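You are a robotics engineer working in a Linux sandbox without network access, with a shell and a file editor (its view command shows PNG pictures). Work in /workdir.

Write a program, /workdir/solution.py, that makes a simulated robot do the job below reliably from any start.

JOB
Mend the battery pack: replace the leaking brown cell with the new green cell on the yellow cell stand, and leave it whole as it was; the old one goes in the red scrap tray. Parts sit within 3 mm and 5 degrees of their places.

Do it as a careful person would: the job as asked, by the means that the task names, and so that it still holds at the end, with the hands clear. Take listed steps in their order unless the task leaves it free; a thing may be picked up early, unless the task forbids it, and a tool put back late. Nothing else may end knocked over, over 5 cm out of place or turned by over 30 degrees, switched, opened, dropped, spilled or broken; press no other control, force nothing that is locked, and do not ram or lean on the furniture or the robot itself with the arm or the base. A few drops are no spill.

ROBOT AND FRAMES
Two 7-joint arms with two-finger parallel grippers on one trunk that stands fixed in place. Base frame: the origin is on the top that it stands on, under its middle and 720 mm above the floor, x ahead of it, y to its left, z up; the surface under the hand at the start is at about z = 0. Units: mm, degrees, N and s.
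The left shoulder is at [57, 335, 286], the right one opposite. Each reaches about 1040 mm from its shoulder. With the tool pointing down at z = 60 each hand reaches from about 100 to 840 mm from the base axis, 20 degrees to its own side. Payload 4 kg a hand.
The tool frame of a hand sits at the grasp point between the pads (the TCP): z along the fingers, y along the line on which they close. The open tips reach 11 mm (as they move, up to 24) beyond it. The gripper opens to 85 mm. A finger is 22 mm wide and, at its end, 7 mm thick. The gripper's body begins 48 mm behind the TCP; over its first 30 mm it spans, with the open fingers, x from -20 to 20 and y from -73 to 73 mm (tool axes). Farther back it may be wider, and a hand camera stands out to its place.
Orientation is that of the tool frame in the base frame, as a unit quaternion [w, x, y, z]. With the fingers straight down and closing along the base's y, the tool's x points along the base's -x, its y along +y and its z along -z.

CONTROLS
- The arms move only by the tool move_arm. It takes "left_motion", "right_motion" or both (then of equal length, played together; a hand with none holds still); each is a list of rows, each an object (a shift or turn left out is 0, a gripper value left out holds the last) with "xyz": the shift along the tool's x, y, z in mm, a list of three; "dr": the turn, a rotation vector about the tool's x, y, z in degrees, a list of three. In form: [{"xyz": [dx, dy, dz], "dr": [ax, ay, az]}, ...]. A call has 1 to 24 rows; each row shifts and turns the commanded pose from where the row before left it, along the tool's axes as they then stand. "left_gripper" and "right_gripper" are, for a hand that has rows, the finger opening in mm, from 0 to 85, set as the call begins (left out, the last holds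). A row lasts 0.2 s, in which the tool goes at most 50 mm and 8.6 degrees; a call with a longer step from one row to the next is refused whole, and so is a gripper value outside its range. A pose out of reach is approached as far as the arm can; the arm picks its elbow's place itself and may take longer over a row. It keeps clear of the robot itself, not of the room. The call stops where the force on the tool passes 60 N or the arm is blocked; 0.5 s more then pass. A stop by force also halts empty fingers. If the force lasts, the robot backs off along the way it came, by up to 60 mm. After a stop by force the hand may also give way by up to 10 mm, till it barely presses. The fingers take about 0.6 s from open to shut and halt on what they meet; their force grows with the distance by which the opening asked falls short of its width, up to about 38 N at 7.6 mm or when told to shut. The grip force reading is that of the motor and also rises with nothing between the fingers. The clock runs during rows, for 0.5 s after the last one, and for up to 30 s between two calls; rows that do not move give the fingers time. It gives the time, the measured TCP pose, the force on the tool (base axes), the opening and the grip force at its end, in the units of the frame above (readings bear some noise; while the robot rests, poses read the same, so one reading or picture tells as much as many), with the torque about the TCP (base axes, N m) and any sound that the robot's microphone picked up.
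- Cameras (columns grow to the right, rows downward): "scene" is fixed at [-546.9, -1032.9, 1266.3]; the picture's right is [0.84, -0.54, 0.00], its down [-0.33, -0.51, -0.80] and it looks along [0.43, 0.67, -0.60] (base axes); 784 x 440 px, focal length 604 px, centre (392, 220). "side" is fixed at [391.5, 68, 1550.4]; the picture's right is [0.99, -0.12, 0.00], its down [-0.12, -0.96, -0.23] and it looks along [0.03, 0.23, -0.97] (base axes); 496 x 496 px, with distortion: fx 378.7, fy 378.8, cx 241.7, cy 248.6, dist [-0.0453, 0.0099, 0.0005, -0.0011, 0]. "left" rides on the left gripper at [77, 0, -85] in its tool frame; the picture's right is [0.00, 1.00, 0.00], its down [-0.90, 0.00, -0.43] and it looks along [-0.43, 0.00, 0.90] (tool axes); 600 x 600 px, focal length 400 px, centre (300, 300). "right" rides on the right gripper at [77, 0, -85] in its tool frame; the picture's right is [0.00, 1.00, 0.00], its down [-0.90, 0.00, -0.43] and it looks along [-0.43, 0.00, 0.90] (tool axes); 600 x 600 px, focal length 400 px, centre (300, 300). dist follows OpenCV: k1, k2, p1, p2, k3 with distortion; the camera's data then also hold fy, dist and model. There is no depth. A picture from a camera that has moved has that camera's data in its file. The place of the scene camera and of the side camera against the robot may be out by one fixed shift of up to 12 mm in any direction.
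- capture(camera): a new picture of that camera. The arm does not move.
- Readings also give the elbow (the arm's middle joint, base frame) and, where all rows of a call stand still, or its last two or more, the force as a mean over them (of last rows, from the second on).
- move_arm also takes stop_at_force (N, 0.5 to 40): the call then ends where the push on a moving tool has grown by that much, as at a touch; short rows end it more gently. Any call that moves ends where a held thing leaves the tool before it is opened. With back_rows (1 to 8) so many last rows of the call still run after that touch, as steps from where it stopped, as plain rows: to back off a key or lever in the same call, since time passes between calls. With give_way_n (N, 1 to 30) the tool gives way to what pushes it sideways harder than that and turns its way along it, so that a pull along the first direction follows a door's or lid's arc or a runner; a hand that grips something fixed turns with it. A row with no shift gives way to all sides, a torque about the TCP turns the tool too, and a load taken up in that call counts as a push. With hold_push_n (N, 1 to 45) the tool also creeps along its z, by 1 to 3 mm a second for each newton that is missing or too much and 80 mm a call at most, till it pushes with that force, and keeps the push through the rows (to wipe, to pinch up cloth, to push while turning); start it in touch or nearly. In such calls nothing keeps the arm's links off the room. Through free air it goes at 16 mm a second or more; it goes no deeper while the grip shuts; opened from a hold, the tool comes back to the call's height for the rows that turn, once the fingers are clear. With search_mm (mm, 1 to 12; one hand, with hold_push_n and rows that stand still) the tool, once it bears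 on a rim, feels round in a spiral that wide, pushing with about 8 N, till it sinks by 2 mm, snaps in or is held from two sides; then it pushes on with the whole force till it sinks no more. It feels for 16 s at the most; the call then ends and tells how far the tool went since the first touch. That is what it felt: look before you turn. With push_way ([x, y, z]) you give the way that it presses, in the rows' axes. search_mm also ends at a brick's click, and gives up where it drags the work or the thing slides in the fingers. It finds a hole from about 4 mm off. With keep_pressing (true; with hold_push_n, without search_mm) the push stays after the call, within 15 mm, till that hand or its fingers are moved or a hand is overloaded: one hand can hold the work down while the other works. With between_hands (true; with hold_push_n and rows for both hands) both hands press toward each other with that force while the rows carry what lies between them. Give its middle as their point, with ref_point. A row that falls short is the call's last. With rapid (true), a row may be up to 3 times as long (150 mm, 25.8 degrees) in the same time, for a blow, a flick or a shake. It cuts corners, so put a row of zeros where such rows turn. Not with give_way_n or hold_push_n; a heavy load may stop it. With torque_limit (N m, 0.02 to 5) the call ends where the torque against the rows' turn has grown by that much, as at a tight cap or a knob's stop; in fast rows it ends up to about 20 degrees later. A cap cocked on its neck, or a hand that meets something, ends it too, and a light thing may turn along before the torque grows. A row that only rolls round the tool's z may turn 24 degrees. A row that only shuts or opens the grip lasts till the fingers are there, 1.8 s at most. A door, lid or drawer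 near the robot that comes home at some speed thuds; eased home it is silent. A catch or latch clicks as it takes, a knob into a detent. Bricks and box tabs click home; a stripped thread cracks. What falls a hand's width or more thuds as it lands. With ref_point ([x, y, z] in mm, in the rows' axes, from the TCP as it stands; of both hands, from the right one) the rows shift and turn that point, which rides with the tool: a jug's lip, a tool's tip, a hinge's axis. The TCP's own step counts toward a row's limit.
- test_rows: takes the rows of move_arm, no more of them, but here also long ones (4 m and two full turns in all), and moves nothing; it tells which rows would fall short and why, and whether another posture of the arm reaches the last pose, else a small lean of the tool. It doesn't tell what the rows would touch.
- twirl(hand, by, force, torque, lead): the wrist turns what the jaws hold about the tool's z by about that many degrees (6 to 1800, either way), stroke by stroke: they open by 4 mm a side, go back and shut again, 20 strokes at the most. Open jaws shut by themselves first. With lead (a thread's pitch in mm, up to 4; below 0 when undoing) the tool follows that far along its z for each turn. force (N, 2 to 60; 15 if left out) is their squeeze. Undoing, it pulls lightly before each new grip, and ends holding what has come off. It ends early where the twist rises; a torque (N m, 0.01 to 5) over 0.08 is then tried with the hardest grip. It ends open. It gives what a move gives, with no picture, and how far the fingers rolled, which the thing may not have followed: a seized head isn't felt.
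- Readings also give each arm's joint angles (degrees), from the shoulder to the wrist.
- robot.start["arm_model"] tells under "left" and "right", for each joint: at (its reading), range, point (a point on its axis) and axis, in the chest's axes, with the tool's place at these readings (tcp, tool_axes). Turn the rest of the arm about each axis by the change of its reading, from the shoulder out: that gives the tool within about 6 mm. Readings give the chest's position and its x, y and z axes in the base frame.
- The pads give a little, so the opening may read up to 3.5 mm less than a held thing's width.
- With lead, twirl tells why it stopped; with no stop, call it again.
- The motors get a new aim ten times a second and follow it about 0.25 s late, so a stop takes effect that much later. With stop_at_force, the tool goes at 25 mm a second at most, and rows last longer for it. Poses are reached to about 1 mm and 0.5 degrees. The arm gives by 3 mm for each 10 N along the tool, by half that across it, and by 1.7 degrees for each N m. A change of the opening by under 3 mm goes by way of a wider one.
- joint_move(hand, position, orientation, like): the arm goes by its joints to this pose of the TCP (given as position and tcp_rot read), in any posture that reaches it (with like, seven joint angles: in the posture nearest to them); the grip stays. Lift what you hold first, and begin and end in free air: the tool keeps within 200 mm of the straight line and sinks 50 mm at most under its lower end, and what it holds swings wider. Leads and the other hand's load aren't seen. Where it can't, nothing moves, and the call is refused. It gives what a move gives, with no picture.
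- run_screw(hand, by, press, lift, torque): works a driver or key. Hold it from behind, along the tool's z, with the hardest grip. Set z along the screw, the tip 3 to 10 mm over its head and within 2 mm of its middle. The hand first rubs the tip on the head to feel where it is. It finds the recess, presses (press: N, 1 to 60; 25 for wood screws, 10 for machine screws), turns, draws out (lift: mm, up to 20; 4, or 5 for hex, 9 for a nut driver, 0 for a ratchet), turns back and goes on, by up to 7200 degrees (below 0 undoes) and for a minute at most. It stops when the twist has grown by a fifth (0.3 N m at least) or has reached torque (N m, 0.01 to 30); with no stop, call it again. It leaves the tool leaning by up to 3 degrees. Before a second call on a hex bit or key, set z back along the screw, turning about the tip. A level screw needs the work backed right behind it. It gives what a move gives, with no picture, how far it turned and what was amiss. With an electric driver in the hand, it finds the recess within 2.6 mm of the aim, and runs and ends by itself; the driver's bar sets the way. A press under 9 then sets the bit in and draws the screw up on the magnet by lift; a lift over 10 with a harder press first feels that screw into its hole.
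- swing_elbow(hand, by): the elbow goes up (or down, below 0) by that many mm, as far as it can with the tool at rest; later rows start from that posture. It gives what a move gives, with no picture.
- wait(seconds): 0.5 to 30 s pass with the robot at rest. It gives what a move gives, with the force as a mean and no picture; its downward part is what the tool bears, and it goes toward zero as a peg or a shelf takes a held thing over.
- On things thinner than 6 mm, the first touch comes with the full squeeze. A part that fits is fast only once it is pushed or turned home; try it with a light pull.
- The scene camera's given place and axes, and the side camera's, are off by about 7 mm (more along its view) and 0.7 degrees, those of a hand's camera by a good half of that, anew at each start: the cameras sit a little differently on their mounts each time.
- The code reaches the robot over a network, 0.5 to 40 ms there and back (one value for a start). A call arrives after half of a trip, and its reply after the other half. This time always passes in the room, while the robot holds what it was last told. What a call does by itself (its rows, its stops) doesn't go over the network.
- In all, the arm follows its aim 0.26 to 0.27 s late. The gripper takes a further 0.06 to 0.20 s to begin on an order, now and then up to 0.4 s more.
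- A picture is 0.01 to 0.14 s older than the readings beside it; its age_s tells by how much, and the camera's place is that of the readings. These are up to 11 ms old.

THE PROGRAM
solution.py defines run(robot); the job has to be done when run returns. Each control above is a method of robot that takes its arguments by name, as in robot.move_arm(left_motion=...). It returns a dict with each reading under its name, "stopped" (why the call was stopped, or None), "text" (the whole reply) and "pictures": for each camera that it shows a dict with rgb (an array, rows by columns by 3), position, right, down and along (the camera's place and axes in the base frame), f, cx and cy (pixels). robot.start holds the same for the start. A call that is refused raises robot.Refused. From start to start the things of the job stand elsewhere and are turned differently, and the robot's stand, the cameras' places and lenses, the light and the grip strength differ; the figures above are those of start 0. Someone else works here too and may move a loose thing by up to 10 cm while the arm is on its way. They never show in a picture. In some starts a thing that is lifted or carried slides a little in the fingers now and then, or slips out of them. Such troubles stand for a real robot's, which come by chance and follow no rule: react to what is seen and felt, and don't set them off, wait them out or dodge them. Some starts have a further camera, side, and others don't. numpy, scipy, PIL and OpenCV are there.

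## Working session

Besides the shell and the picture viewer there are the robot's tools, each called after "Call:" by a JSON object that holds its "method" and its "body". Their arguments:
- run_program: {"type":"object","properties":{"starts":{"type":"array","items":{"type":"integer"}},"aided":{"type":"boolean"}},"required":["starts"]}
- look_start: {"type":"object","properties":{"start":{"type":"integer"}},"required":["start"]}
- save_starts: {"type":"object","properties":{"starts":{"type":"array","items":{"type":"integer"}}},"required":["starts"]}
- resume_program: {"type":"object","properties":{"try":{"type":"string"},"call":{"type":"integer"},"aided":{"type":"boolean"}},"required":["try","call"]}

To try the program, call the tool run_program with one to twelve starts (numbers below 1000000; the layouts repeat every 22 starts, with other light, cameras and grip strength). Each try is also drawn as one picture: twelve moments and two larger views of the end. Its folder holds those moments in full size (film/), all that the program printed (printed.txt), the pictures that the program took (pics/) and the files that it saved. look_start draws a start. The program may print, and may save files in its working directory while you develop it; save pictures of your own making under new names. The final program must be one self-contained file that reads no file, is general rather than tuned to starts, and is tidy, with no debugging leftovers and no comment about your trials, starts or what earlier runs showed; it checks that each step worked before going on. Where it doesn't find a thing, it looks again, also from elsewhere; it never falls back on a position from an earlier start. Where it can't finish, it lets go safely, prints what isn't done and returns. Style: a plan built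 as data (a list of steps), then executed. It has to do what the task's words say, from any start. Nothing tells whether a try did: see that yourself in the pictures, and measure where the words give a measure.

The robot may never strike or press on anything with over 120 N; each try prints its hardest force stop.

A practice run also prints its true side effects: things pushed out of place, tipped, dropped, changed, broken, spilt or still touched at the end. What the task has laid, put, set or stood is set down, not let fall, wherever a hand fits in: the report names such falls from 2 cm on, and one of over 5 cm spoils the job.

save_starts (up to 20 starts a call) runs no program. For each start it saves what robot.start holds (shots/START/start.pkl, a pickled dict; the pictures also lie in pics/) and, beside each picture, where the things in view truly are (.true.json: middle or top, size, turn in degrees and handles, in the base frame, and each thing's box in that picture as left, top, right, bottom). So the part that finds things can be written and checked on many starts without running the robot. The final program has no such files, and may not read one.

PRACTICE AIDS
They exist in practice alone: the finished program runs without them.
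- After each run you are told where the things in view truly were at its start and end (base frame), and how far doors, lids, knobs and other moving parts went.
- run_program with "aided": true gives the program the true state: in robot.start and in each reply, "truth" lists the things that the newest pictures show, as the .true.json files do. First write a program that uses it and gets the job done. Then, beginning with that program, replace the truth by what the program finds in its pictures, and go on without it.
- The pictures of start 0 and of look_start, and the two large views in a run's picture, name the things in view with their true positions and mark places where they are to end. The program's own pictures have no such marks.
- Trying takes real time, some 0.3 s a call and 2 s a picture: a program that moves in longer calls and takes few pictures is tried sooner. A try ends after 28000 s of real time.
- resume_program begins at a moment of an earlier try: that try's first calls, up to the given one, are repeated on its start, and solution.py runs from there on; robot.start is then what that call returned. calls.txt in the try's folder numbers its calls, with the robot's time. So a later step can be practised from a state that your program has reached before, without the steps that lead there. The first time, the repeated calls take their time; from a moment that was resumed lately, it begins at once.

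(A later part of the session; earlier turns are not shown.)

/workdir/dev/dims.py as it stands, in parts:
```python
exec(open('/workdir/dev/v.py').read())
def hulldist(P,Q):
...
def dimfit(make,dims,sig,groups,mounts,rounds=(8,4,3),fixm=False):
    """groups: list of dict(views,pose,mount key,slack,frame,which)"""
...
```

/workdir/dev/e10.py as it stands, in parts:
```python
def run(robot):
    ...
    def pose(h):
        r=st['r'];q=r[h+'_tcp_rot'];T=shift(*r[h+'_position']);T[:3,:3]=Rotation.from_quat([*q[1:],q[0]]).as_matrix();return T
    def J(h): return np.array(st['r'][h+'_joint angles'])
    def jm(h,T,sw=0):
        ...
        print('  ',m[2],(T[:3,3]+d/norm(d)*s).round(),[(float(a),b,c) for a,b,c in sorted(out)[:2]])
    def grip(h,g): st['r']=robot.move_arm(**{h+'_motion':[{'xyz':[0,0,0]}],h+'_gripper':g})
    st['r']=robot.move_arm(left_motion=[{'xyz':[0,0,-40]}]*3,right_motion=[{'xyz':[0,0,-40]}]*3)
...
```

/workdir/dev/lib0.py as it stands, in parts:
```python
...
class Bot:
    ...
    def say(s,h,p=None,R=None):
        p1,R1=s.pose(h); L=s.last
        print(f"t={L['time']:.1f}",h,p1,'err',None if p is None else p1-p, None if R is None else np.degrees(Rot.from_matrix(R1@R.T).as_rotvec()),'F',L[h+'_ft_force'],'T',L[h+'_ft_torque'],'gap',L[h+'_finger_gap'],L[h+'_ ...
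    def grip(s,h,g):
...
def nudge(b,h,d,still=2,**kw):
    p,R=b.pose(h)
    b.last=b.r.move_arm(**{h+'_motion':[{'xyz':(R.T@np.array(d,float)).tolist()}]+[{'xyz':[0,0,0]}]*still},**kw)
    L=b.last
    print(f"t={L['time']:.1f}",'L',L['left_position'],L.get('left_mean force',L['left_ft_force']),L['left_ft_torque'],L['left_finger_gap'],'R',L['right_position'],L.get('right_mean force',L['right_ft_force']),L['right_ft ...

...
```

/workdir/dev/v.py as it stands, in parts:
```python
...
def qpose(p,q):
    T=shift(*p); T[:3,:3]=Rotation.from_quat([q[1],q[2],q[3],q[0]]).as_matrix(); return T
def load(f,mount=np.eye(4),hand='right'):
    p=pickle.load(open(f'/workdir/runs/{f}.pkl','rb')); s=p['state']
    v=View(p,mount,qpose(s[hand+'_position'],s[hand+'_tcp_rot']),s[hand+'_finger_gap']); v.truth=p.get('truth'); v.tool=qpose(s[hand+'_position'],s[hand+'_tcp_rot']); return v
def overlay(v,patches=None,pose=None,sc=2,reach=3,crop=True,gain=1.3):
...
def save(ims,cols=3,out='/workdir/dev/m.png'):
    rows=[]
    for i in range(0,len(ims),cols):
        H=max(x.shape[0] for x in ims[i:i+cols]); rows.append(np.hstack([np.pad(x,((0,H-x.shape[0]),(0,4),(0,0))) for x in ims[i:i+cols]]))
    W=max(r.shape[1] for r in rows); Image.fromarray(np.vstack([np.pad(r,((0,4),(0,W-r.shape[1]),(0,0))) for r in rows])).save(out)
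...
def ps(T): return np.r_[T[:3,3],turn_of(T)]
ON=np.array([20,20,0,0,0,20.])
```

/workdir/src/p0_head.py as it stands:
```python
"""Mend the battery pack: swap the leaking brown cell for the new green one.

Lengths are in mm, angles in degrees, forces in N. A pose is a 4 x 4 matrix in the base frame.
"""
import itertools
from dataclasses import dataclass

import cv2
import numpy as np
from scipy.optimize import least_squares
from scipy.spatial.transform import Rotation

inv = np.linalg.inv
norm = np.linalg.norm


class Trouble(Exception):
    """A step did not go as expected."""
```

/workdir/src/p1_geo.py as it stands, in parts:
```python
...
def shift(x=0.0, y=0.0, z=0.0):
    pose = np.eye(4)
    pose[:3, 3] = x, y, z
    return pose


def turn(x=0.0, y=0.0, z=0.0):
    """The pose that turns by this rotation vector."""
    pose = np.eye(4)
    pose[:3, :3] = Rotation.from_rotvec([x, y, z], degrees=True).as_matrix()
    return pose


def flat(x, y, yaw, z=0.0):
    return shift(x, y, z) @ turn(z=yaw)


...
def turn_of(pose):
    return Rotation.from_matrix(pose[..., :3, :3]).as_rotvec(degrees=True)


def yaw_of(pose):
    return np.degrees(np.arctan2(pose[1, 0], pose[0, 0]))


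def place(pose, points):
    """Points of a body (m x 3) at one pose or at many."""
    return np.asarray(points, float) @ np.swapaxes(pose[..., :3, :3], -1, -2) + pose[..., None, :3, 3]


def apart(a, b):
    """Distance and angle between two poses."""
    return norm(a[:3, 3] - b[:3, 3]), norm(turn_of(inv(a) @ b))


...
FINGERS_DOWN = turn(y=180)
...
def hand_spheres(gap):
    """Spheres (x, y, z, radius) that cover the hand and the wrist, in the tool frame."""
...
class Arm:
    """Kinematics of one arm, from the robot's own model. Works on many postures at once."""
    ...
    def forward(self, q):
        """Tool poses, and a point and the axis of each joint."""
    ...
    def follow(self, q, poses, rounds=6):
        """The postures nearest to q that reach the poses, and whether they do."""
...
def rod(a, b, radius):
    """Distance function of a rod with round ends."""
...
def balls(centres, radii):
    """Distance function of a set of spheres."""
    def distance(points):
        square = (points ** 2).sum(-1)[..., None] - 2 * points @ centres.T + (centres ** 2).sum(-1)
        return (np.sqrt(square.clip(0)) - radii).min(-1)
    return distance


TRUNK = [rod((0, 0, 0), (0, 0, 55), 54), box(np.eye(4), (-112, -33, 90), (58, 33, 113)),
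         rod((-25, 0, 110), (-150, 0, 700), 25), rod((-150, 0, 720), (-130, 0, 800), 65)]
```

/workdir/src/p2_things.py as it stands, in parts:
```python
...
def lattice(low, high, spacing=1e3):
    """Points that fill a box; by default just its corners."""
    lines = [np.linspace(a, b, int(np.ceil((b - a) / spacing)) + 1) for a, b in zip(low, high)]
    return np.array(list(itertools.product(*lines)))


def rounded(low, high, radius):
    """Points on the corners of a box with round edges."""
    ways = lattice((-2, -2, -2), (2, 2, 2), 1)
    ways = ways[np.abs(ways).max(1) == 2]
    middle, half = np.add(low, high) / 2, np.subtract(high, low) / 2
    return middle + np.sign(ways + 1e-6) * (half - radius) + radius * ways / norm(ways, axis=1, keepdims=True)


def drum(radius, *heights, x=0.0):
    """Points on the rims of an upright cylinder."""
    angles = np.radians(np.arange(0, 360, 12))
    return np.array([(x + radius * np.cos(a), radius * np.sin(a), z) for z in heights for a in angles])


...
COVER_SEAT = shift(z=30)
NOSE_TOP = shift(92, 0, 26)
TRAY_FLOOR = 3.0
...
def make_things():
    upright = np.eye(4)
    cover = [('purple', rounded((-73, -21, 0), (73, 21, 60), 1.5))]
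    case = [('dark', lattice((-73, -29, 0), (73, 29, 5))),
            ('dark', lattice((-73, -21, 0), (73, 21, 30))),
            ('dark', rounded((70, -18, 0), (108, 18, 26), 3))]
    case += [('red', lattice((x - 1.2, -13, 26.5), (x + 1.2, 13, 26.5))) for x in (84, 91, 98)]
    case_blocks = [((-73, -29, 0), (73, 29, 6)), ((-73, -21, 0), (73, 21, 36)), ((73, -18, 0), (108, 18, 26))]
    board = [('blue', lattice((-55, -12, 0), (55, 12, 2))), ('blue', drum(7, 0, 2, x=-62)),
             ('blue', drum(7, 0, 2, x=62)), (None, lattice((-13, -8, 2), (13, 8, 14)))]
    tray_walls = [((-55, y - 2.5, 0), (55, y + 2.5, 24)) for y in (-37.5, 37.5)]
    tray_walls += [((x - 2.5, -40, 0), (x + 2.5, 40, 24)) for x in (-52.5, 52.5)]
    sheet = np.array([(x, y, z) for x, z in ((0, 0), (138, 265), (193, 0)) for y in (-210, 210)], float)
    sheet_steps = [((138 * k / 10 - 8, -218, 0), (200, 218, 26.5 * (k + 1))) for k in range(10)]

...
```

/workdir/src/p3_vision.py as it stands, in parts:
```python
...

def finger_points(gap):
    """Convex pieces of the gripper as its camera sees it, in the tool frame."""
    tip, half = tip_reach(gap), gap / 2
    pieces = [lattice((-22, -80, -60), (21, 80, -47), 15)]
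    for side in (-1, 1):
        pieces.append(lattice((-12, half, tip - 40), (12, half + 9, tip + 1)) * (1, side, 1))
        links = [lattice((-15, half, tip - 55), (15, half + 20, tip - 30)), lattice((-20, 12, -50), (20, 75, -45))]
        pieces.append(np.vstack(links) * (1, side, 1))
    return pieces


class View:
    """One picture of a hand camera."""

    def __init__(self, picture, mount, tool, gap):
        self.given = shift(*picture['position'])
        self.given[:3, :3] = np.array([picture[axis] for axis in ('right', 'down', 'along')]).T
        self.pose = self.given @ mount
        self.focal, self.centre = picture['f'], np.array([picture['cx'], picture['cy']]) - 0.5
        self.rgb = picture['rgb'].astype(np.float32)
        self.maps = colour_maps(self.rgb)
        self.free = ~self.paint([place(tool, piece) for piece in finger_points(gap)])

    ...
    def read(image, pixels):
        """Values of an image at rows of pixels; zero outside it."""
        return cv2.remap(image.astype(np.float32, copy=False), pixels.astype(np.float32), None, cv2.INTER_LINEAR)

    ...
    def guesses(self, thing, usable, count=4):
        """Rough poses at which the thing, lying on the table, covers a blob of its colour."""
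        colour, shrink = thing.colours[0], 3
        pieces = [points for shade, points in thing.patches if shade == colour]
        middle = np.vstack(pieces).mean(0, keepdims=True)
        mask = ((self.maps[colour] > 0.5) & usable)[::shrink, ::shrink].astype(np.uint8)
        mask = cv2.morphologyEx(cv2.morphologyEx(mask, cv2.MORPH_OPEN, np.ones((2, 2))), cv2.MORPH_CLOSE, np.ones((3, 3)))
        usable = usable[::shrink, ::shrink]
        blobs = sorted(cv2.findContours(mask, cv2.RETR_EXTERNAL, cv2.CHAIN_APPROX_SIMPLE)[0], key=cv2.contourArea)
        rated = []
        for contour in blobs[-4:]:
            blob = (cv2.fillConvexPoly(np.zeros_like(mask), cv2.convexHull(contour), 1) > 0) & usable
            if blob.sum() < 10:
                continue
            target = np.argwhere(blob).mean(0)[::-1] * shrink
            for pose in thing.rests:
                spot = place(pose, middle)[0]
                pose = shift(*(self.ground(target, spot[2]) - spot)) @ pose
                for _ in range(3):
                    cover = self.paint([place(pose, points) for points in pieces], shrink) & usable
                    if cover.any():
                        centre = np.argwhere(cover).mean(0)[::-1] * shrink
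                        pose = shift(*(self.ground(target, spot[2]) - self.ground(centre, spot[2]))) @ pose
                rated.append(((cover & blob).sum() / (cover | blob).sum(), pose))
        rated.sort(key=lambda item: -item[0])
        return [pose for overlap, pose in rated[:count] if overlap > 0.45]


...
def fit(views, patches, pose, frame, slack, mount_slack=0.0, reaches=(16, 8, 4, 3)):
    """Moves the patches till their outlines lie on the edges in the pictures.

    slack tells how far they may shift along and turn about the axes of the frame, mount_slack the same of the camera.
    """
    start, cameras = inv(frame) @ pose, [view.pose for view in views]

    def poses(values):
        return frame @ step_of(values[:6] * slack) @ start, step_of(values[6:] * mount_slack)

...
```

View /workdir/dev/m.png

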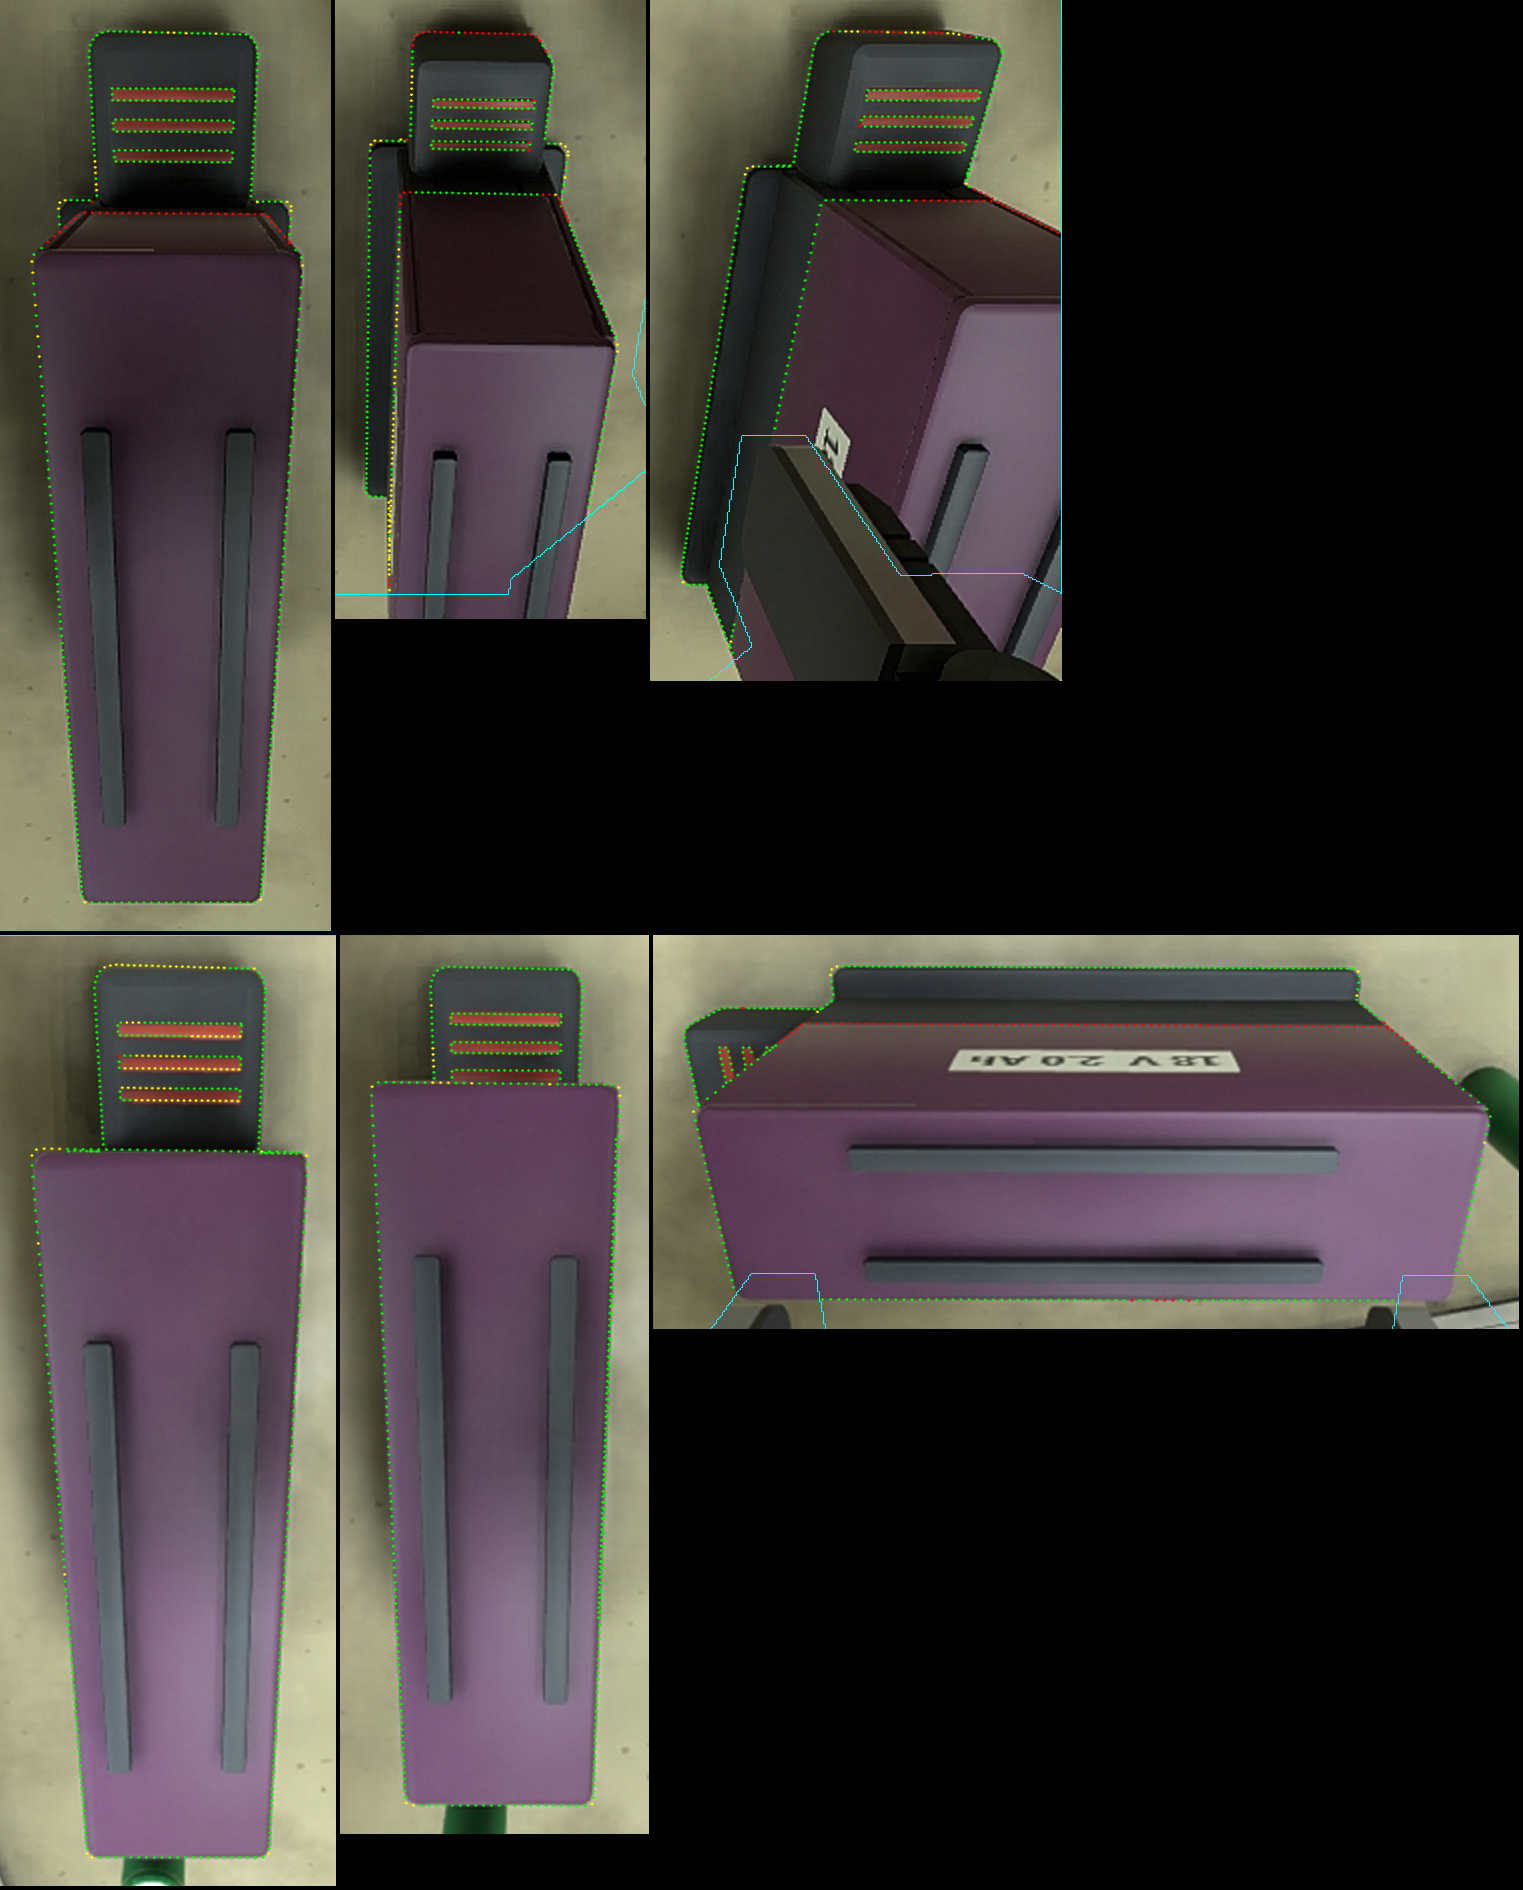

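```bash
cd /workdir; cat > dev/t.py <<'E'
exec(open('dev/dims.py').read())
M=pickle.load(open('dev/mounts.pkl','rb'))
for f in [f'003_start0/shot_0{i}' for i in (0,2,3,4,5,6,7)]+[f'008_start19/shot_{i:02d}' for i in range(7,12)]:
    v=load(f); t=[(t['centre'],t['yaw']) for t in (v.truth or []) if t['name']=='pack cover']
    print(f,v.tool[:3,3],yaw_of(v.tool@FINGERS_DOWN).round(1),v.tool[:3,2],t,ps(inv(v.tool)@v.given))
E
python dev/t.py
```

```text
003_start0/shot_00 [199.9  51.7 330.3] 0.0 [ 0.  0. -1.] [([155.0, 65.0, 61.0], -106.0)] [ 78.4   -0.2  -85.   -19.96 -19.93  88.34]
003_start0/shot_02 [200.8  48.5 300.8] 0.1 [-0.42 -0.   -0.91] [([155.0, 65.0, 61.0], -106.0)] [ 78.73  -0.78 -84.45 -19.99 -19.92  88.32]
003_start0/shot_03 [150.   47.9 250.8] 74.2 [ 0. -0. -1.] [([155.0, 65.0, 61.0], -106.0)] [ 77.71   1.53 -85.31 -19.95 -19.9   88.48]
003_start0/shot_04 [146.8  49.1 132.6] 73.7 [-0.  0. -1.] [([155.0, 65.0, 61.0], -106.0)] [ 77.72   1.5  -85.07 -20.03 -19.9   88.27]
003_start0/shot_05 [152.1 -43.3 128.6] 74.3 [ 0. -0. -1.] [([155.0, 65.0, 61.0], -106.0)] [ 77.66   1.45 -85.42 -20.06 -20.01  88.34]
003_start0/shot_06 [241.  -17.2 128.4] 73.9 [-0. -0. -1.] [([155.0, 65.0, 61.0], -106.0)] [ 77.87   1.5  -85.27 -20.08 -19.99  88.43]
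003_start0/shot_07 [ 180.6 -125.3  128. ] 73.7 [ 0.  0. -1.] [([155.0, 65.0, 61.0], -106.0)] [ 77.93   1.61 -85.22 -20.01 -19.95  88.29]
008_start19/shot_07 [200.2  56.9 136.1] 86.0 [-0.  0. -1.] [([202.0, 52.0, 61.0], -94.0)] [ 77.43  -1.85 -85.41 -20.07 -19.94  88.47]
008_start19/shot_08 [201.3  65.4 140. ] 86.0 [-0.01 -0.14 -0.99] [([202.0, 52.0, 61.0], -94.0)] [ 77.18  -1.67 -85.14 -20.   -19.84  88.51]
008_start19/shot_09 [205.6  50.  139.1] -4.2 [ 0. -0. -1.] [([202.0, 52.0, 61.0], -94.0)] [ 74.92  -0.56 -85.2  -19.81 -19.93  88.37]
008_start19/shot_10 [228.   48.6 142.9] -3.7 [-0.34  0.02 -0.94] [([202.0, 52.0, 61.0], -94.0)] [ 75.25  -0.33 -85.97 -19.92 -19.9   88.53]
008_start19/shot_11 [205.1  52.5 139.2] 40.9 [ 0. -0. -1.] [([202.0, 52.0, 61.0], -94.0)] [ 75.67  -1.61 -85.09 -19.99 -19.88  88.56]
```

```bash
cd /workdir; python - <<'E'
s=open('src/p3_vision.py').read()
s=s.replace("""    def __init__(self, picture, mount, tool, gap):
        self.given = shift(*picture['position'])
        self.given[:3, :3] = np.array([picture[axis] for axis in ('right', 'down', 'along')]).T
        self.pose = self.given @ mount
""","""    def __init__(self, picture, tool, mount, gap):
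        self.tool, self.pose = tool, tool @ mount
""")
s=s.replace('''def finger_points(gap):''','''def mount_of(picture, tool):
    """The pose of a hand camera in the tool frame, as its picture gives it."""
    camera = shift(*picture['position'])
    camera[:3, :3] = Rotation.from_matrix(np.array([picture[axis] for axis in ('right', 'down', 'along')]).T).as_matrix()
    return inv(tool) @ camera


def finger_points(gap):''')
s=s.replace("""    pieces = [lattice((-22, -80, -60), (21, 80, -47), 15)]""","""    pieces = [lattice((-20, -70, -56), (18, 70, -53), 15)]""")
s=s.replace("""        links = [lattice((-15, half, tip - 55), (15, half + 20, tip - 30)), lattice((-20, 12, -50), (20, 75, -45))]
        pieces.append(np.vstack(links) * (1, side, 1))""","""        links = [lattice((-14, half + 1, tip - 55), (14, half + 18, tip - 38)),
                 lattice((-18, half / 2 + 10, -56), (18, half / 2 + 50, -52))]
        pieces.append(np.vstack(links) * (1, side, 1))""")
open('src/p3_vision.py','w').write(s)
s=open('src/p2_things.py').read()
s=s.replace("""    case = [('dark', lattice((-73, -29, 0), (73, 29, 5))),
            ('dark', lattice((-73, -21, 0), (73, 21, 30))),
            ('dark', rounded((70, -18, 0), (108, 18, 26), 3))]
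    case += [('red', lattice((x - 1.2, -13, 26.5), (x + 1.2, 13, 26.5))) for x in (84, 91, 98)]""","""    case = [('dark', rounded((-73, -29, 0), (73, 29, 6), 2)),
            ('dark', lattice((-73, -20.7, 0), (73, 20.7, 30))),
            ('dark', rounded((66, -18, 0), (108, 18, 25), 4))]
    case += [('red', lattice((x - 1.15, -13, 25.5), (x + 1.15, 13, 25.5))) for x in (84, 90, 96)]""").replace("NOSE_TOP = shift(92, 0, 26)","NOSE_TOP = shift(92, 0, 25)")
open('src/p2_things.py','w').write(s)
s=open('src/p0_head.py').read()
s=s.replace("from scipy.optimize import least_squares\n","from scipy.sparse.csgraph import dijkstra\n")
open('src/p0_head.py','w').write(s)
s=open('dev/v.py').read()
s=s.replace("v=View(p,mount,qpose(s[hand+'_position'],s[hand+'_tcp_rot']),s[hand+'_finger_gap']); v.truth=p.get('truth'); v.tool=qpose(s[hand+'_position'],s[hand+'_tcp_rot']); return v","v=View(p,qpose(s[hand+'_position'],s[hand+'_tcp_rot']),NOM@mount,s[hand+'_finger_gap']); v.truth=p.get('truth'); v.given=v.tool@NOM; return v")
s=s.replace("def load(","from scipy.optimize import least_squares\nNOM=shift(77,0,-85); NOM[:3,:3]=Rotation.from_matrix(np.array([[0,1,0],[-.9025,0,-.4308],[-.4308,0,.9025]]).T).as_matrix()\ndef load(")
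open('dev/v.py','w').write(s)
E
cat > src/p4_motion.py <<'E'


# ---------------------------------------------------------------- moving

SWINGS = np.array([-50, -30, -15, 0, 15, 30, 50])
TOUCH = 3.5


def nearest(solids, points):
    return np.min([solid(points) for solid in solids], 0)


def above(pose, height):
    return shift(z=height) @ pose


class Hand:
    """One arm with its gripper and its camera."""

    def __init__(self, robot, side, obstacles):
        self.robot, self.side, self.obstacles = robot, side, obstacles
        self.arm = Arm(robot.start, side)
        self.other = None
        self.load, self.hold = None, None       # the thing in the fingers, and its pose in the tool frame
        self.chance = np.random.default_rng(0)
        self.read(robot.start)
        self.aim = self.pose
        self.mount = mount_of(robot.start['pictures'][side], self.pose)

    def read(self, reply):
        w, x, y, z = reply[self.side + '_tcp_rot']
        self.pose = shift(*reply[self.side + '_position'])
        self.pose[:3, :3] = Rotation.from_quat([x, y, z, w]).as_matrix()
        self.q = np.array(reply[self.side + '_joint angles'])
        self.gap = reply[self.side + '_finger_gap']
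        self.force = np.array(reply.get(self.side + '_mean force', reply[self.side + '_ft_force']))
        self.reply = reply

    def look(self):
        return View(self.robot.capture(camera=self.side)['pictures'][self.side], self.pose, self.mount, self.gap)

    # ---- planning

    def body(self):
        """The arm as an obstacle to the other one."""
        points = self.arm.forward(self.q[None])[1][0]
        centres, radii = self.arm.spheres(self.q[None], self.gap)
        return [rod(points[1], points[3], 56), rod(points[3], points[5], 50), balls(centres[0, 14:], radii[14:])]

    def clearance(self, q, gap, hold=None):
        """For each posture, the room left to the table, to the things on it and to the robot itself."""
        centres, radii = self.arm.spheres(q, gap)
        if hold is not None:
            points = place(self.arm.forward(q)[0] @ hold, self.load.points(25))
            centres, radii = np.hstack([centres, points]), np.r_[radii, np.ones(points.shape[1])]
        columns = [rod(hand.arm.shoulder * (1, 1, 0), hand.arm.shoulder, 55) for hand in (self, self.other)]
        things = nearest(self.obstacles(), centres) - radii
        body = nearest(TRUNK + columns[1:] + self.other.body(), centres) - radii
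        body[:, 8:] = np.minimum(body[:, 8:], columns[0](centres[:, 8:]) - radii[8:])
        return (centres[..., 2] - radii).min(1), things.min(1), (body - radii.clip(0, 30) / 2).min(1)

    def options(self, paths, costs, gap):
        """Rates the tool paths (n x k poses) with each swing of the elbow.

        Gives the score, the number of the path and the first posture of those that work, the best first.
        """
        paths = np.asarray(paths)
        spheres = hand_spheres(gap)
        centres = place(paths, spheres[:, :3])
        clear = np.minimum(nearest(self.obstacles(), centres), centres[..., 2] + 1) > spheres[:, 3]
        number = np.repeat(np.flatnonzero(clear.all((1, 2))), len(SWINGS))
        swing = np.resize(SWINGS, len(number))
        scores = -np.broadcast_to(costs, len(paths))[number] - np.abs(swing) / 12
        if not len(number):
            return scores, number, np.zeros((0, 7))
        first = q = self.arm.postures(paths[number, 0], swing)[0]
        worst = np.full((3, len(q)), np.inf)
        for stage in range(paths.shape[1]):
            q, reached = self.arm.follow(q, paths[number, stage], 4)
            room = self.arm.room(q)
            able = reached & (room > 3)
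            if able.any():
                _, things, body = self.clearance(q[able], gap)
                worst[:, able] = np.minimum(worst[:, able], [things, body, room[able]])
            able &= (worst > 0).all(0)
            q, first, number, scores, worst = q[able], first[able], number[able], scores[able], worst[:, able]
            if not len(q):
                break
        scores = scores + worst[0].clip(0, 15) + worst[1].clip(0, 25) + worst[2].clip(0, 20)
        order = np.argsort(-scores)
        return scores[order], number[order], first[order]

    def best(self, paths, costs, gap, what):
        """The number and the first posture of the best path; near ones are preferred."""
        scores, numbers, postures = self.options(paths, costs, gap)
        if not len(scores):
            raise Trouble(f'the {self.side} hand cannot reach {what}')
        choice = np.argmax(scores - np.abs(postures - self.q).max(1) / 25 - np.abs(postures - self.q).sum(1) / 100)
        return numbers[choice], postures[choice]

    def route(self, goal):
        """Postures by way of which the arm gets to the goal clear of everything."""
        def room(q):
            table, things, body = self.clearance(q, self.gap, self.hold)
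            return np.minimum.reduce([table, things, body])

        ends = np.array([self.q, goal])
        end_room, end_places = room(ends), self.arm.forward(ends)[0][:, :3, 3]
        count = 160
        q = self.q + (goal - self.q) * self.chance.uniform(-0.3, 1.3, (count, 1)).clip(0, 1)
        poses = self.arm.forward(q)[0]
        lift = self.chance.uniform(0, 1, (count, 1)) ** 2 * 350 + 15
        poses[:, :3, 3] += lift * np.c_[self.chance.normal(0, 0.4, (count, 2)), np.ones(count)]
        q, reached = self.arm.follow(q, poses)
        nodes = np.vstack([ends, q[reached & (self.arm.room(q) > 3) & (room(q) > 10)]])
        places = self.arm.forward(nodes)[0][:, :3, 3]
        costs = 1 + np.abs(nodes[:, None] - nodes).max(2) / 20 + norm(places[:, None] - places, axis=2) / 100
        checked = set()
        while len(checked) < 500:
            length, before = dijkstra(costs, indices=0, return_predecessors=True)
            if length[1] > 1e3:
                break
            path = [1]
            while path[0] != 0:
                path.insert(0, before[path[0]])
            open_legs = [leg for leg in zip(path, path[1:]) if leg not in checked]
            if not open_legs:
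                return nodes[path[1:]]
            for a, b in open_legs:
                checked.add((a, b))
                q = np.linspace(nodes[a], nodes[b], int(norm(nodes[a] - nodes[b]) / 2.5) + 3)
                away = norm(self.arm.forward(q)[0][:, None, :3, 3] - end_places, axis=2)
                wanted = np.minimum(20, (end_room - 1 + away / 5).min(1))
                lack = (wanted - room(q)).clip(0)
                costs[a, b] += 1e4 if (lack > wanted.clip(0) * 0.7 + 1).any() else lack.max()
        raise Trouble(f'the {self.side} arm finds no clear way')

    # ---- doing

    def call(self, control, **arguments):
        try:
            self.read(control(**arguments))
        except self.robot.Refused as refusal:
            raise Trouble(f'the {self.side} arm refused: {refusal}') from refusal
        if self.reply['stopped']:
            self.aim = self.pose
        if self.load and (self.gap < self.load.width - 5 or 'left the' in (self.reply['stopped'] or '')):
            thing, self.load, self.hold, self.aim = self.load, None, None, self.pose
            raise Dropped(thing)

    def arrived(self, goal):
        distance, angle = apart(self.pose, goal)
        if self.reply['stopped'] or distance > 5 or angle > 3:
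            self.aim = self.pose
            raise Trouble(f'the {self.side} hand stopped {distance:.0f} mm short')

    def travel(self, goal):
        """Goes through free air to the posture, in hops short enough to stay on the planned route."""
        start = self.q
        for node in self.route(goal):
            hops = int(np.max(np.abs(node - start) / ([40] * 6 + [120]))) + 1
            for q in np.linspace(start, node, hops + 1)[1:]:
                self.aim = pose = self.arm.forward(q[None])[0][0]
                x, y, z, w = Rotation.from_matrix(pose[:3, :3]).as_quat().tolist()
                self.call(self.robot.joint_move, hand=self.side, position=pose[:3, 3].tolist(),
                          orientation=[w, x, y, z], like=q.tolist())
                self.arrived(pose)
            start = node

    def rows(self, rows, **options):
        self.call(self.robot.move_arm, **{self.side + '_motion': rows}, **options)

    def straight(self, goal, step, **options):
        """Moves the tool along a straight line, so many mm a row. Tells whether it was stopped."""
        distance, angle = apart(self.aim, goal)
        count = int(max(distance / step, angle / 3)) + 1
        way, twist = (inv(self.aim) @ goal)[:3, 3] / count, turn_of(inv(self.aim) @ goal) / count
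        rows = [{'xyz': (way @ turn(*twist * row)[:3, :3]).tolist(), 'dr': twist.tolist()} for row in range(count)]
        for first in range(0, count, 24):
            self.rows(rows[first:first + 24], **options)
            if self.reply['stopped']:
                return True
        self.aim = goal
        return False

    def line(self, goal, step=10):
        self.straight(goal, step)
        self.arrived(goal)

    def feel(self, goal, step=2, force=TOUCH):
        """Moves towards the goal till the tool touches something. Tells whether it did."""
        touched = self.straight(goal, step, stop_at_force=force)
        if not touched:
            self.arrived(goal)
        return touched

    def fingers(self, gap):
        self.rows([{'xyz': [0, 0, 0]}], **{self.side + '_gripper': gap})

    def grasp(self, thing):
        self.fingers(0)
        if abs(self.gap - thing.width) > 3.5:
            raise Trouble(f'the fingers closed to {self.gap:.0f} mm instead of on the {thing.name}')
        self.load, self.hold, thing.pose = thing, inv(self.pose) @ thing.pose, None

    def release(self):
        thing, self.load = self.load, None
        thing.pose, self.hold = self.pose @ self.hold, None
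        self.fingers(opening(thing))


def opening(thing):
    return thing.width + 24
E
cat >> src/p0_head.py <<'E'
E
python - <<'E'
s=open('/workdir/src/p0_head.py').read()
s=s.rstrip('\n')+'''


class Dropped(Trouble):
    """A thing has slipped out of the fingers."""

    def __init__(self, thing):
        super().__init__(f'the {thing.name} slipped out of the fingers')
        self.thing = thing
'''
open('/workdir/src/p0_head.py','w').write(s)
E
```

```text
(no output)
```

```bash
cd /workdir; cat > dev/t.py <<'E'
exec(open('dev/dims.py').read())
T=make_things()
A=[load(f'003_start0/shot_0{i}') for i in (0,2,3,4,5,6,7)]
B=[load(f'008_start19/shot_{i:02d}') for i in range(7,12)]
M={};G=[]
MS=np.array([3,3,3,.6,.6,.6])
for k,V,p in (('0',A,flat(155,65,-106)),('19',B,flat(202,52,-94))):
    m=fit(V,T['pack'].patches,p,p,ON,MS); print(ps(m.pose),ps(m.mount),m.share,m.count); M[k]=m.mount
    G.append(dict(views=V,pose=m.pose,frame=m.pose,slack=ON,m=k,which='pack'))
C=[load(f'009_start19/shot_{i:02d}',M['19']) for i in range(7,12)]
print([(t['name'],t['centre'],t['yaw']) for t in C[0].truth if 'centre' in t])
D=[load(f'011_start19/shot_{i:02d}',M['19']) for i in range(0,5)]
print([(t['name'],t['centre'],t['yaw']) for t in D[0].truth if 'centre' in t])
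def make(d,which):
    board=[('blue',lattice((-d['bx'],-d['by'],0),(d['bx'],d['by'],d['bz'])))]+[('blue',drum(d['er'],0,d['ez'],x=s*d['ex'])) for s in (-1,1)]+[(None,lattice((-13,-8,2),(13,8,14)))]
    if which=='pack': return T['pack'].patches
    if which=='board': return board
    if which=='cb': return T['case'].patches+[(c,place(BOARD_SEAT,p)) for c,p in board]
    if which=='cell': return [('green',drum(d['r'],0,65)),('white',drum(d['wr'],d['wz']))]
    if which=='cells': return T['case'].patches+[('white',drum(d['wr'],4+d['wz'],x=d['p']*i)) for i in range(-2,3)]
dims=dict(bx=55,by=12,bz=2,er=7,ez=2,ex=62,r=9,wr=7.5,wz=65,p=23)
p=flat(202,52,-94)
m=fit(C,make(dims,'cb'),p,p,ON); G.append(dict(views=C,pose=m.pose,frame=m.pose,slack=ON,m='19',which='cb')); print(ps(m.pose),m.share)
m=fit(D,make(dims,'cells'),p,p,ON); G.append(dict(views=D,pose=m.pose,frame=m.pose,slack=ON,m='19',which='cells')); print(ps(m.pose),m.share)
t=time.time(); g=D[0].guesses(T['board'],D[0].free); print(time.time()-t,[ps(x) for x in g])
m=fit(D,make(dims,'board'),g[0],g[0],ON); G.append(dict(views=D,pose=m.pose,frame=m.pose,slack=ON,m='19',which='board')); print(ps(m.pose),m.share)
p=flat(248,41,0); m=fit(A[2:],make(dims,'cell'),p,p,ON*[1,1,0,0,0,0]); G.append(dict(views=A[2:],pose=m.pose,frame=m.pose,slack=ON*[1,1,0,0,0,0],m='0',which='cell')); print(ps(m.pose),m.share)
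d,M,P=dimfit(make,dims,dict(),G,M)
pickle.dump(M,open('dev/mounts.pkl','wb'))
save([overlay(C[0],make(d,'cb'),P[2]),overlay(C[1],make(d,'cb'),P[2]),overlay(D[2],make(d,'cells'),P[3]),overlay(D[0],make(d,'board'),P[4],sc=3),overlay(D[4],make(d,'cells'),P[3]),overlay(A[3],make(d,'cell'),P[5],sc=4),overlay(A[5],make(d,'cell'),P[5],sc=4)],4)
E
python dev/t.py
```

```text
[ 154.29   64.42    0.     -0.     -0.   -106.29] [ 0.65  2.59  1.49  0.01 -0.02 -0.28] 0.9011288439081354 2315
[202.27  51.99   0.    -0.    -0.   -95.37] [ 5.08  0.63 -1.38  0.12 -0.32  0.95] 0.8564311594202898 1891Traceback (most recent call last):
  File "/workdir/dev/t.py", line 11, in <module>
    print([(t['name'],t['centre'],t['yaw']) for t in C[0].truth if 'centre' in t])
                                  ~^^^^^^^
KeyError: 'yaw'
```

View /workdir/dev/m.png

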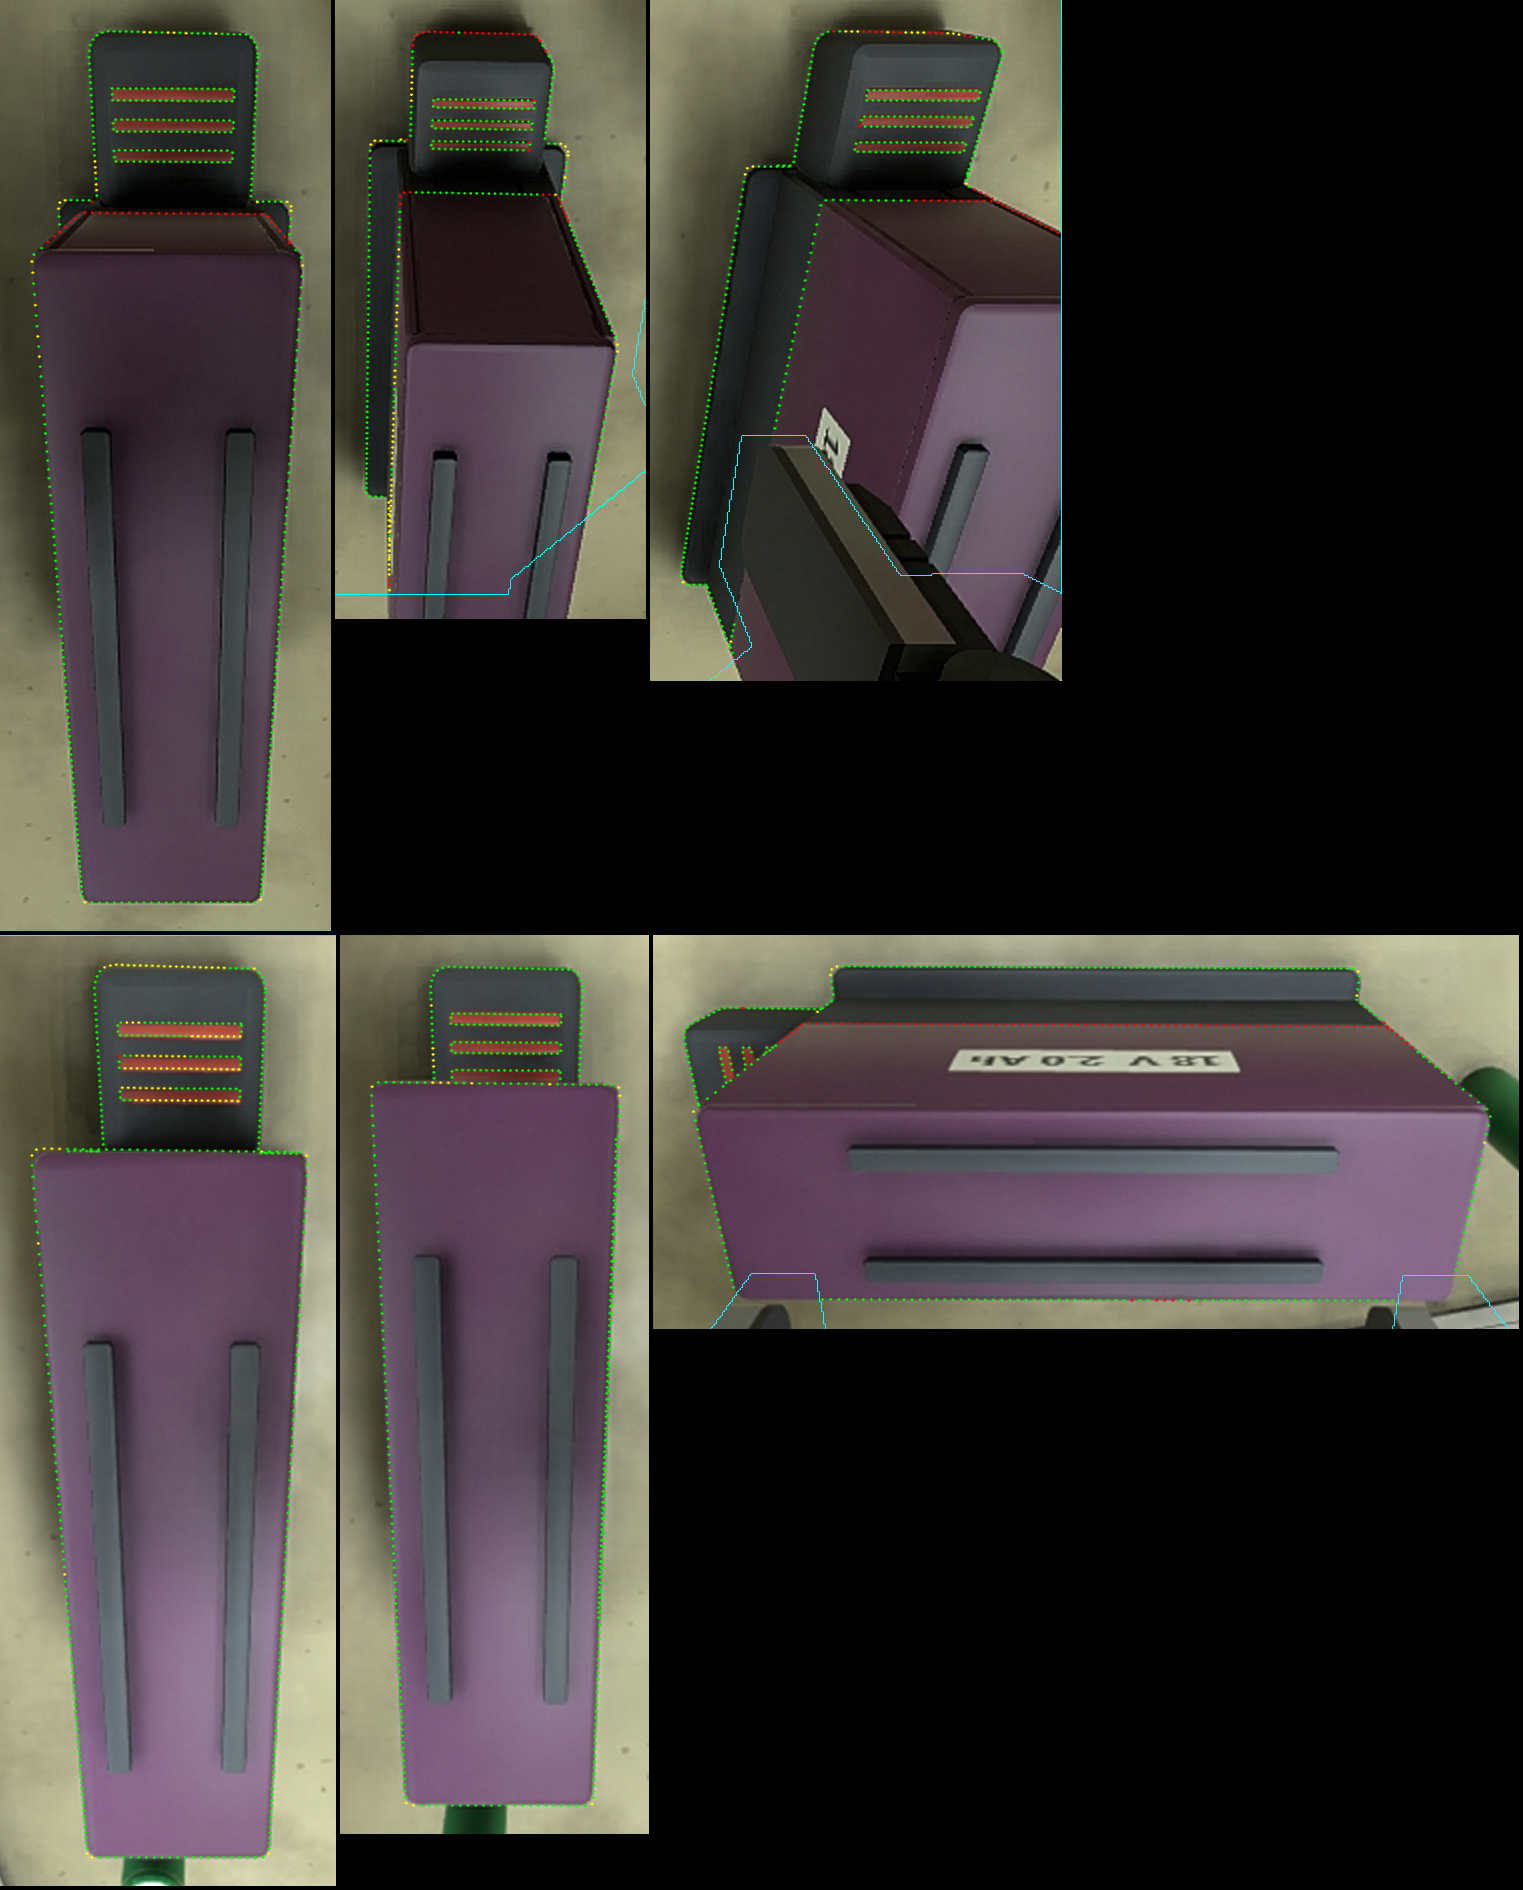

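```bash
cd /workdir; sed -i "s/if 'centre' in t\]/if 'yaw' in t and 'centre' in t and ('pack' in t['name'] or 'board' in t['name'])]/" dev/t.py; python dev/t.py
```

```text
[ 154.29   64.42    0.     -0.     -0.   -106.29] [ 0.65  2.59  1.49  0.01 -0.02 -0.28] 0.9011288439081354 2315
[202.27  51.99   0.    -0.    -0.   -95.37] [ 5.08  0.63 -1.38  0.12 -0.32  0.95] 0.8564311594202898 1891
[('battery pack case', [201.0, 35.0, 39.0], -94.0), ('blue contact board', [202.0, 53.0, 76.0], -94.0), ('pack cover', [226.0, 313.0, 373.0], -94.0)]
[('battery pack case', [201.0, 35.0, 39.0], -94.0), ('blue contact board', [111.0, 80.0, 7.0], -94.0), ('pack cover', [226.0, 313.0, 373.0], -94.0)]
[202.15  51.49   0.    -0.    -0.   -95.36] 0.839896945160103
[202.27  52.36   0.    -0.    -0.   -95.09] 0.6996805111821086
0.022910118103027344 []Traceback (most recent call last):
  File "/workdir/dev/t.py", line 26, in <module>
    m=fit(D,make(dims,'board'),g[0],g[0],ON); G.append(dict(views=D,pose=m.pose,frame=m.pose,slack=ON,m='19',which='board')); print(ps(m.pose),m.share)
                               ~^^^
IndexError: list index out of range
```

```bash
cd /workdir; python - <<'E'
s=open('src/p3_vision.py').read()
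a=s.index("        mask = ((self.maps[colour] > 0.5)"); b=s.index("            target = np.argwhere(blob)")
s=s[:a]+'''        usable = usable[::shrink, ::shrink]
        mask = (cv2.medianBlur(self.maps[colour], 3) > 0.5)[::shrink, ::shrink] & usable
        bridge = int(24 * self.focal / self.pose[2, 3] / shrink)
        labels = cv2.connectedComponents(cv2.dilate(mask.astype(np.uint8), np.ones((bridge, bridge))))[1] * mask
        sizes = np.bincount(labels[mask], minlength=1)
        rated = []
        for label in [label for label in np.argsort(-sizes)[:4] if sizes[label] >= 8]:
            hull = cv2.convexHull(np.argwhere(labels == label)[:, ::-1].astype(np.int32))
            blob = (cv2.fillConvexPoly(np.zeros(mask.shape, np.uint8), hull, 1) > 0) & usable
'''+s[b:]
open('src/p3_vision.py','w').write(s)
E
python dev/t.py
```

```text
[ 154.29   64.42    0.     -0.     -0.   -106.29] [ 0.65  2.59  1.49  0.01 -0.02 -0.28] 0.9011288439081354 2315
[202.27  51.99   0.    -0.    -0.   -95.37] [ 5.08  0.63 -1.38  0.12 -0.32  0.95] 0.8564311594202898 1891
[('battery pack case', [201.0, 35.0, 39.0], -94.0), ('blue contact board', [202.0, 53.0, 76.0], -94.0), ('pack cover', [226.0, 313.0, 373.0], -94.0)]
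[('battery pack case', [201.0, 35.0, 39.0], -94.0), ('blue contact board', [111.0, 80.0, 7.0], -94.0), ('pack cover', [226.0, 313.0, 373.0], -94.0)]
[202.15  51.49   0.    -0.    -0.   -95.36] 0.839896945160103
[202.27  52.36   0.    -0.    -0.   -95.09] 0.6996805111821086
0.011047840118408203 [array([110.87,  77.64,   0.  ,   0.  ,   0.  ,  80.  ]), array([109.53,  77.84,   0.  ,   0.  ,   0.  ,  90.  ]), array([112.75,  77.63,   0.  ,   0.  ,   0.  ,  70.  ]), array([108.12,  77.58,   0.  ,   0.  ,   0.  , 100.  ])]
[110.96  80.14   0.     0.     0.    84.82] 0.6899441340782123
[248.37  41.34   0.     0.     0.     0.  ] 0.8185328185328186
{'bx': 56.66, 'by': 11.99, 'bz': 1.24, 'er': 6.28, 'ez': 2.02, 'ex': 62.94, 'r': 8.98, 'wr': 7.48, 'wz': 65.72, 'p': 23.07}
median abs 0.379 10840
mount 0 [ 0.55  2.69  1.6   0.02  0.01 -0.29]
mount 19 [ 3.89  0.27 -1.51  0.    0.04 -0.01]
pack [ 154.34   64.46    0.     -0.     -0.   -106.27]
pack [202.41  52.06   0.    -0.    -0.   -94.33]
cb [202.33  51.6    0.    -0.    -0.   -94.34]
cells [202.17  52.36   0.    -0.    -0.   -94.15]
board [110.54  79.79   0.     0.     0.    85.82]
cell [248.2   41.16   0.     0.     0.     0.  ]
```

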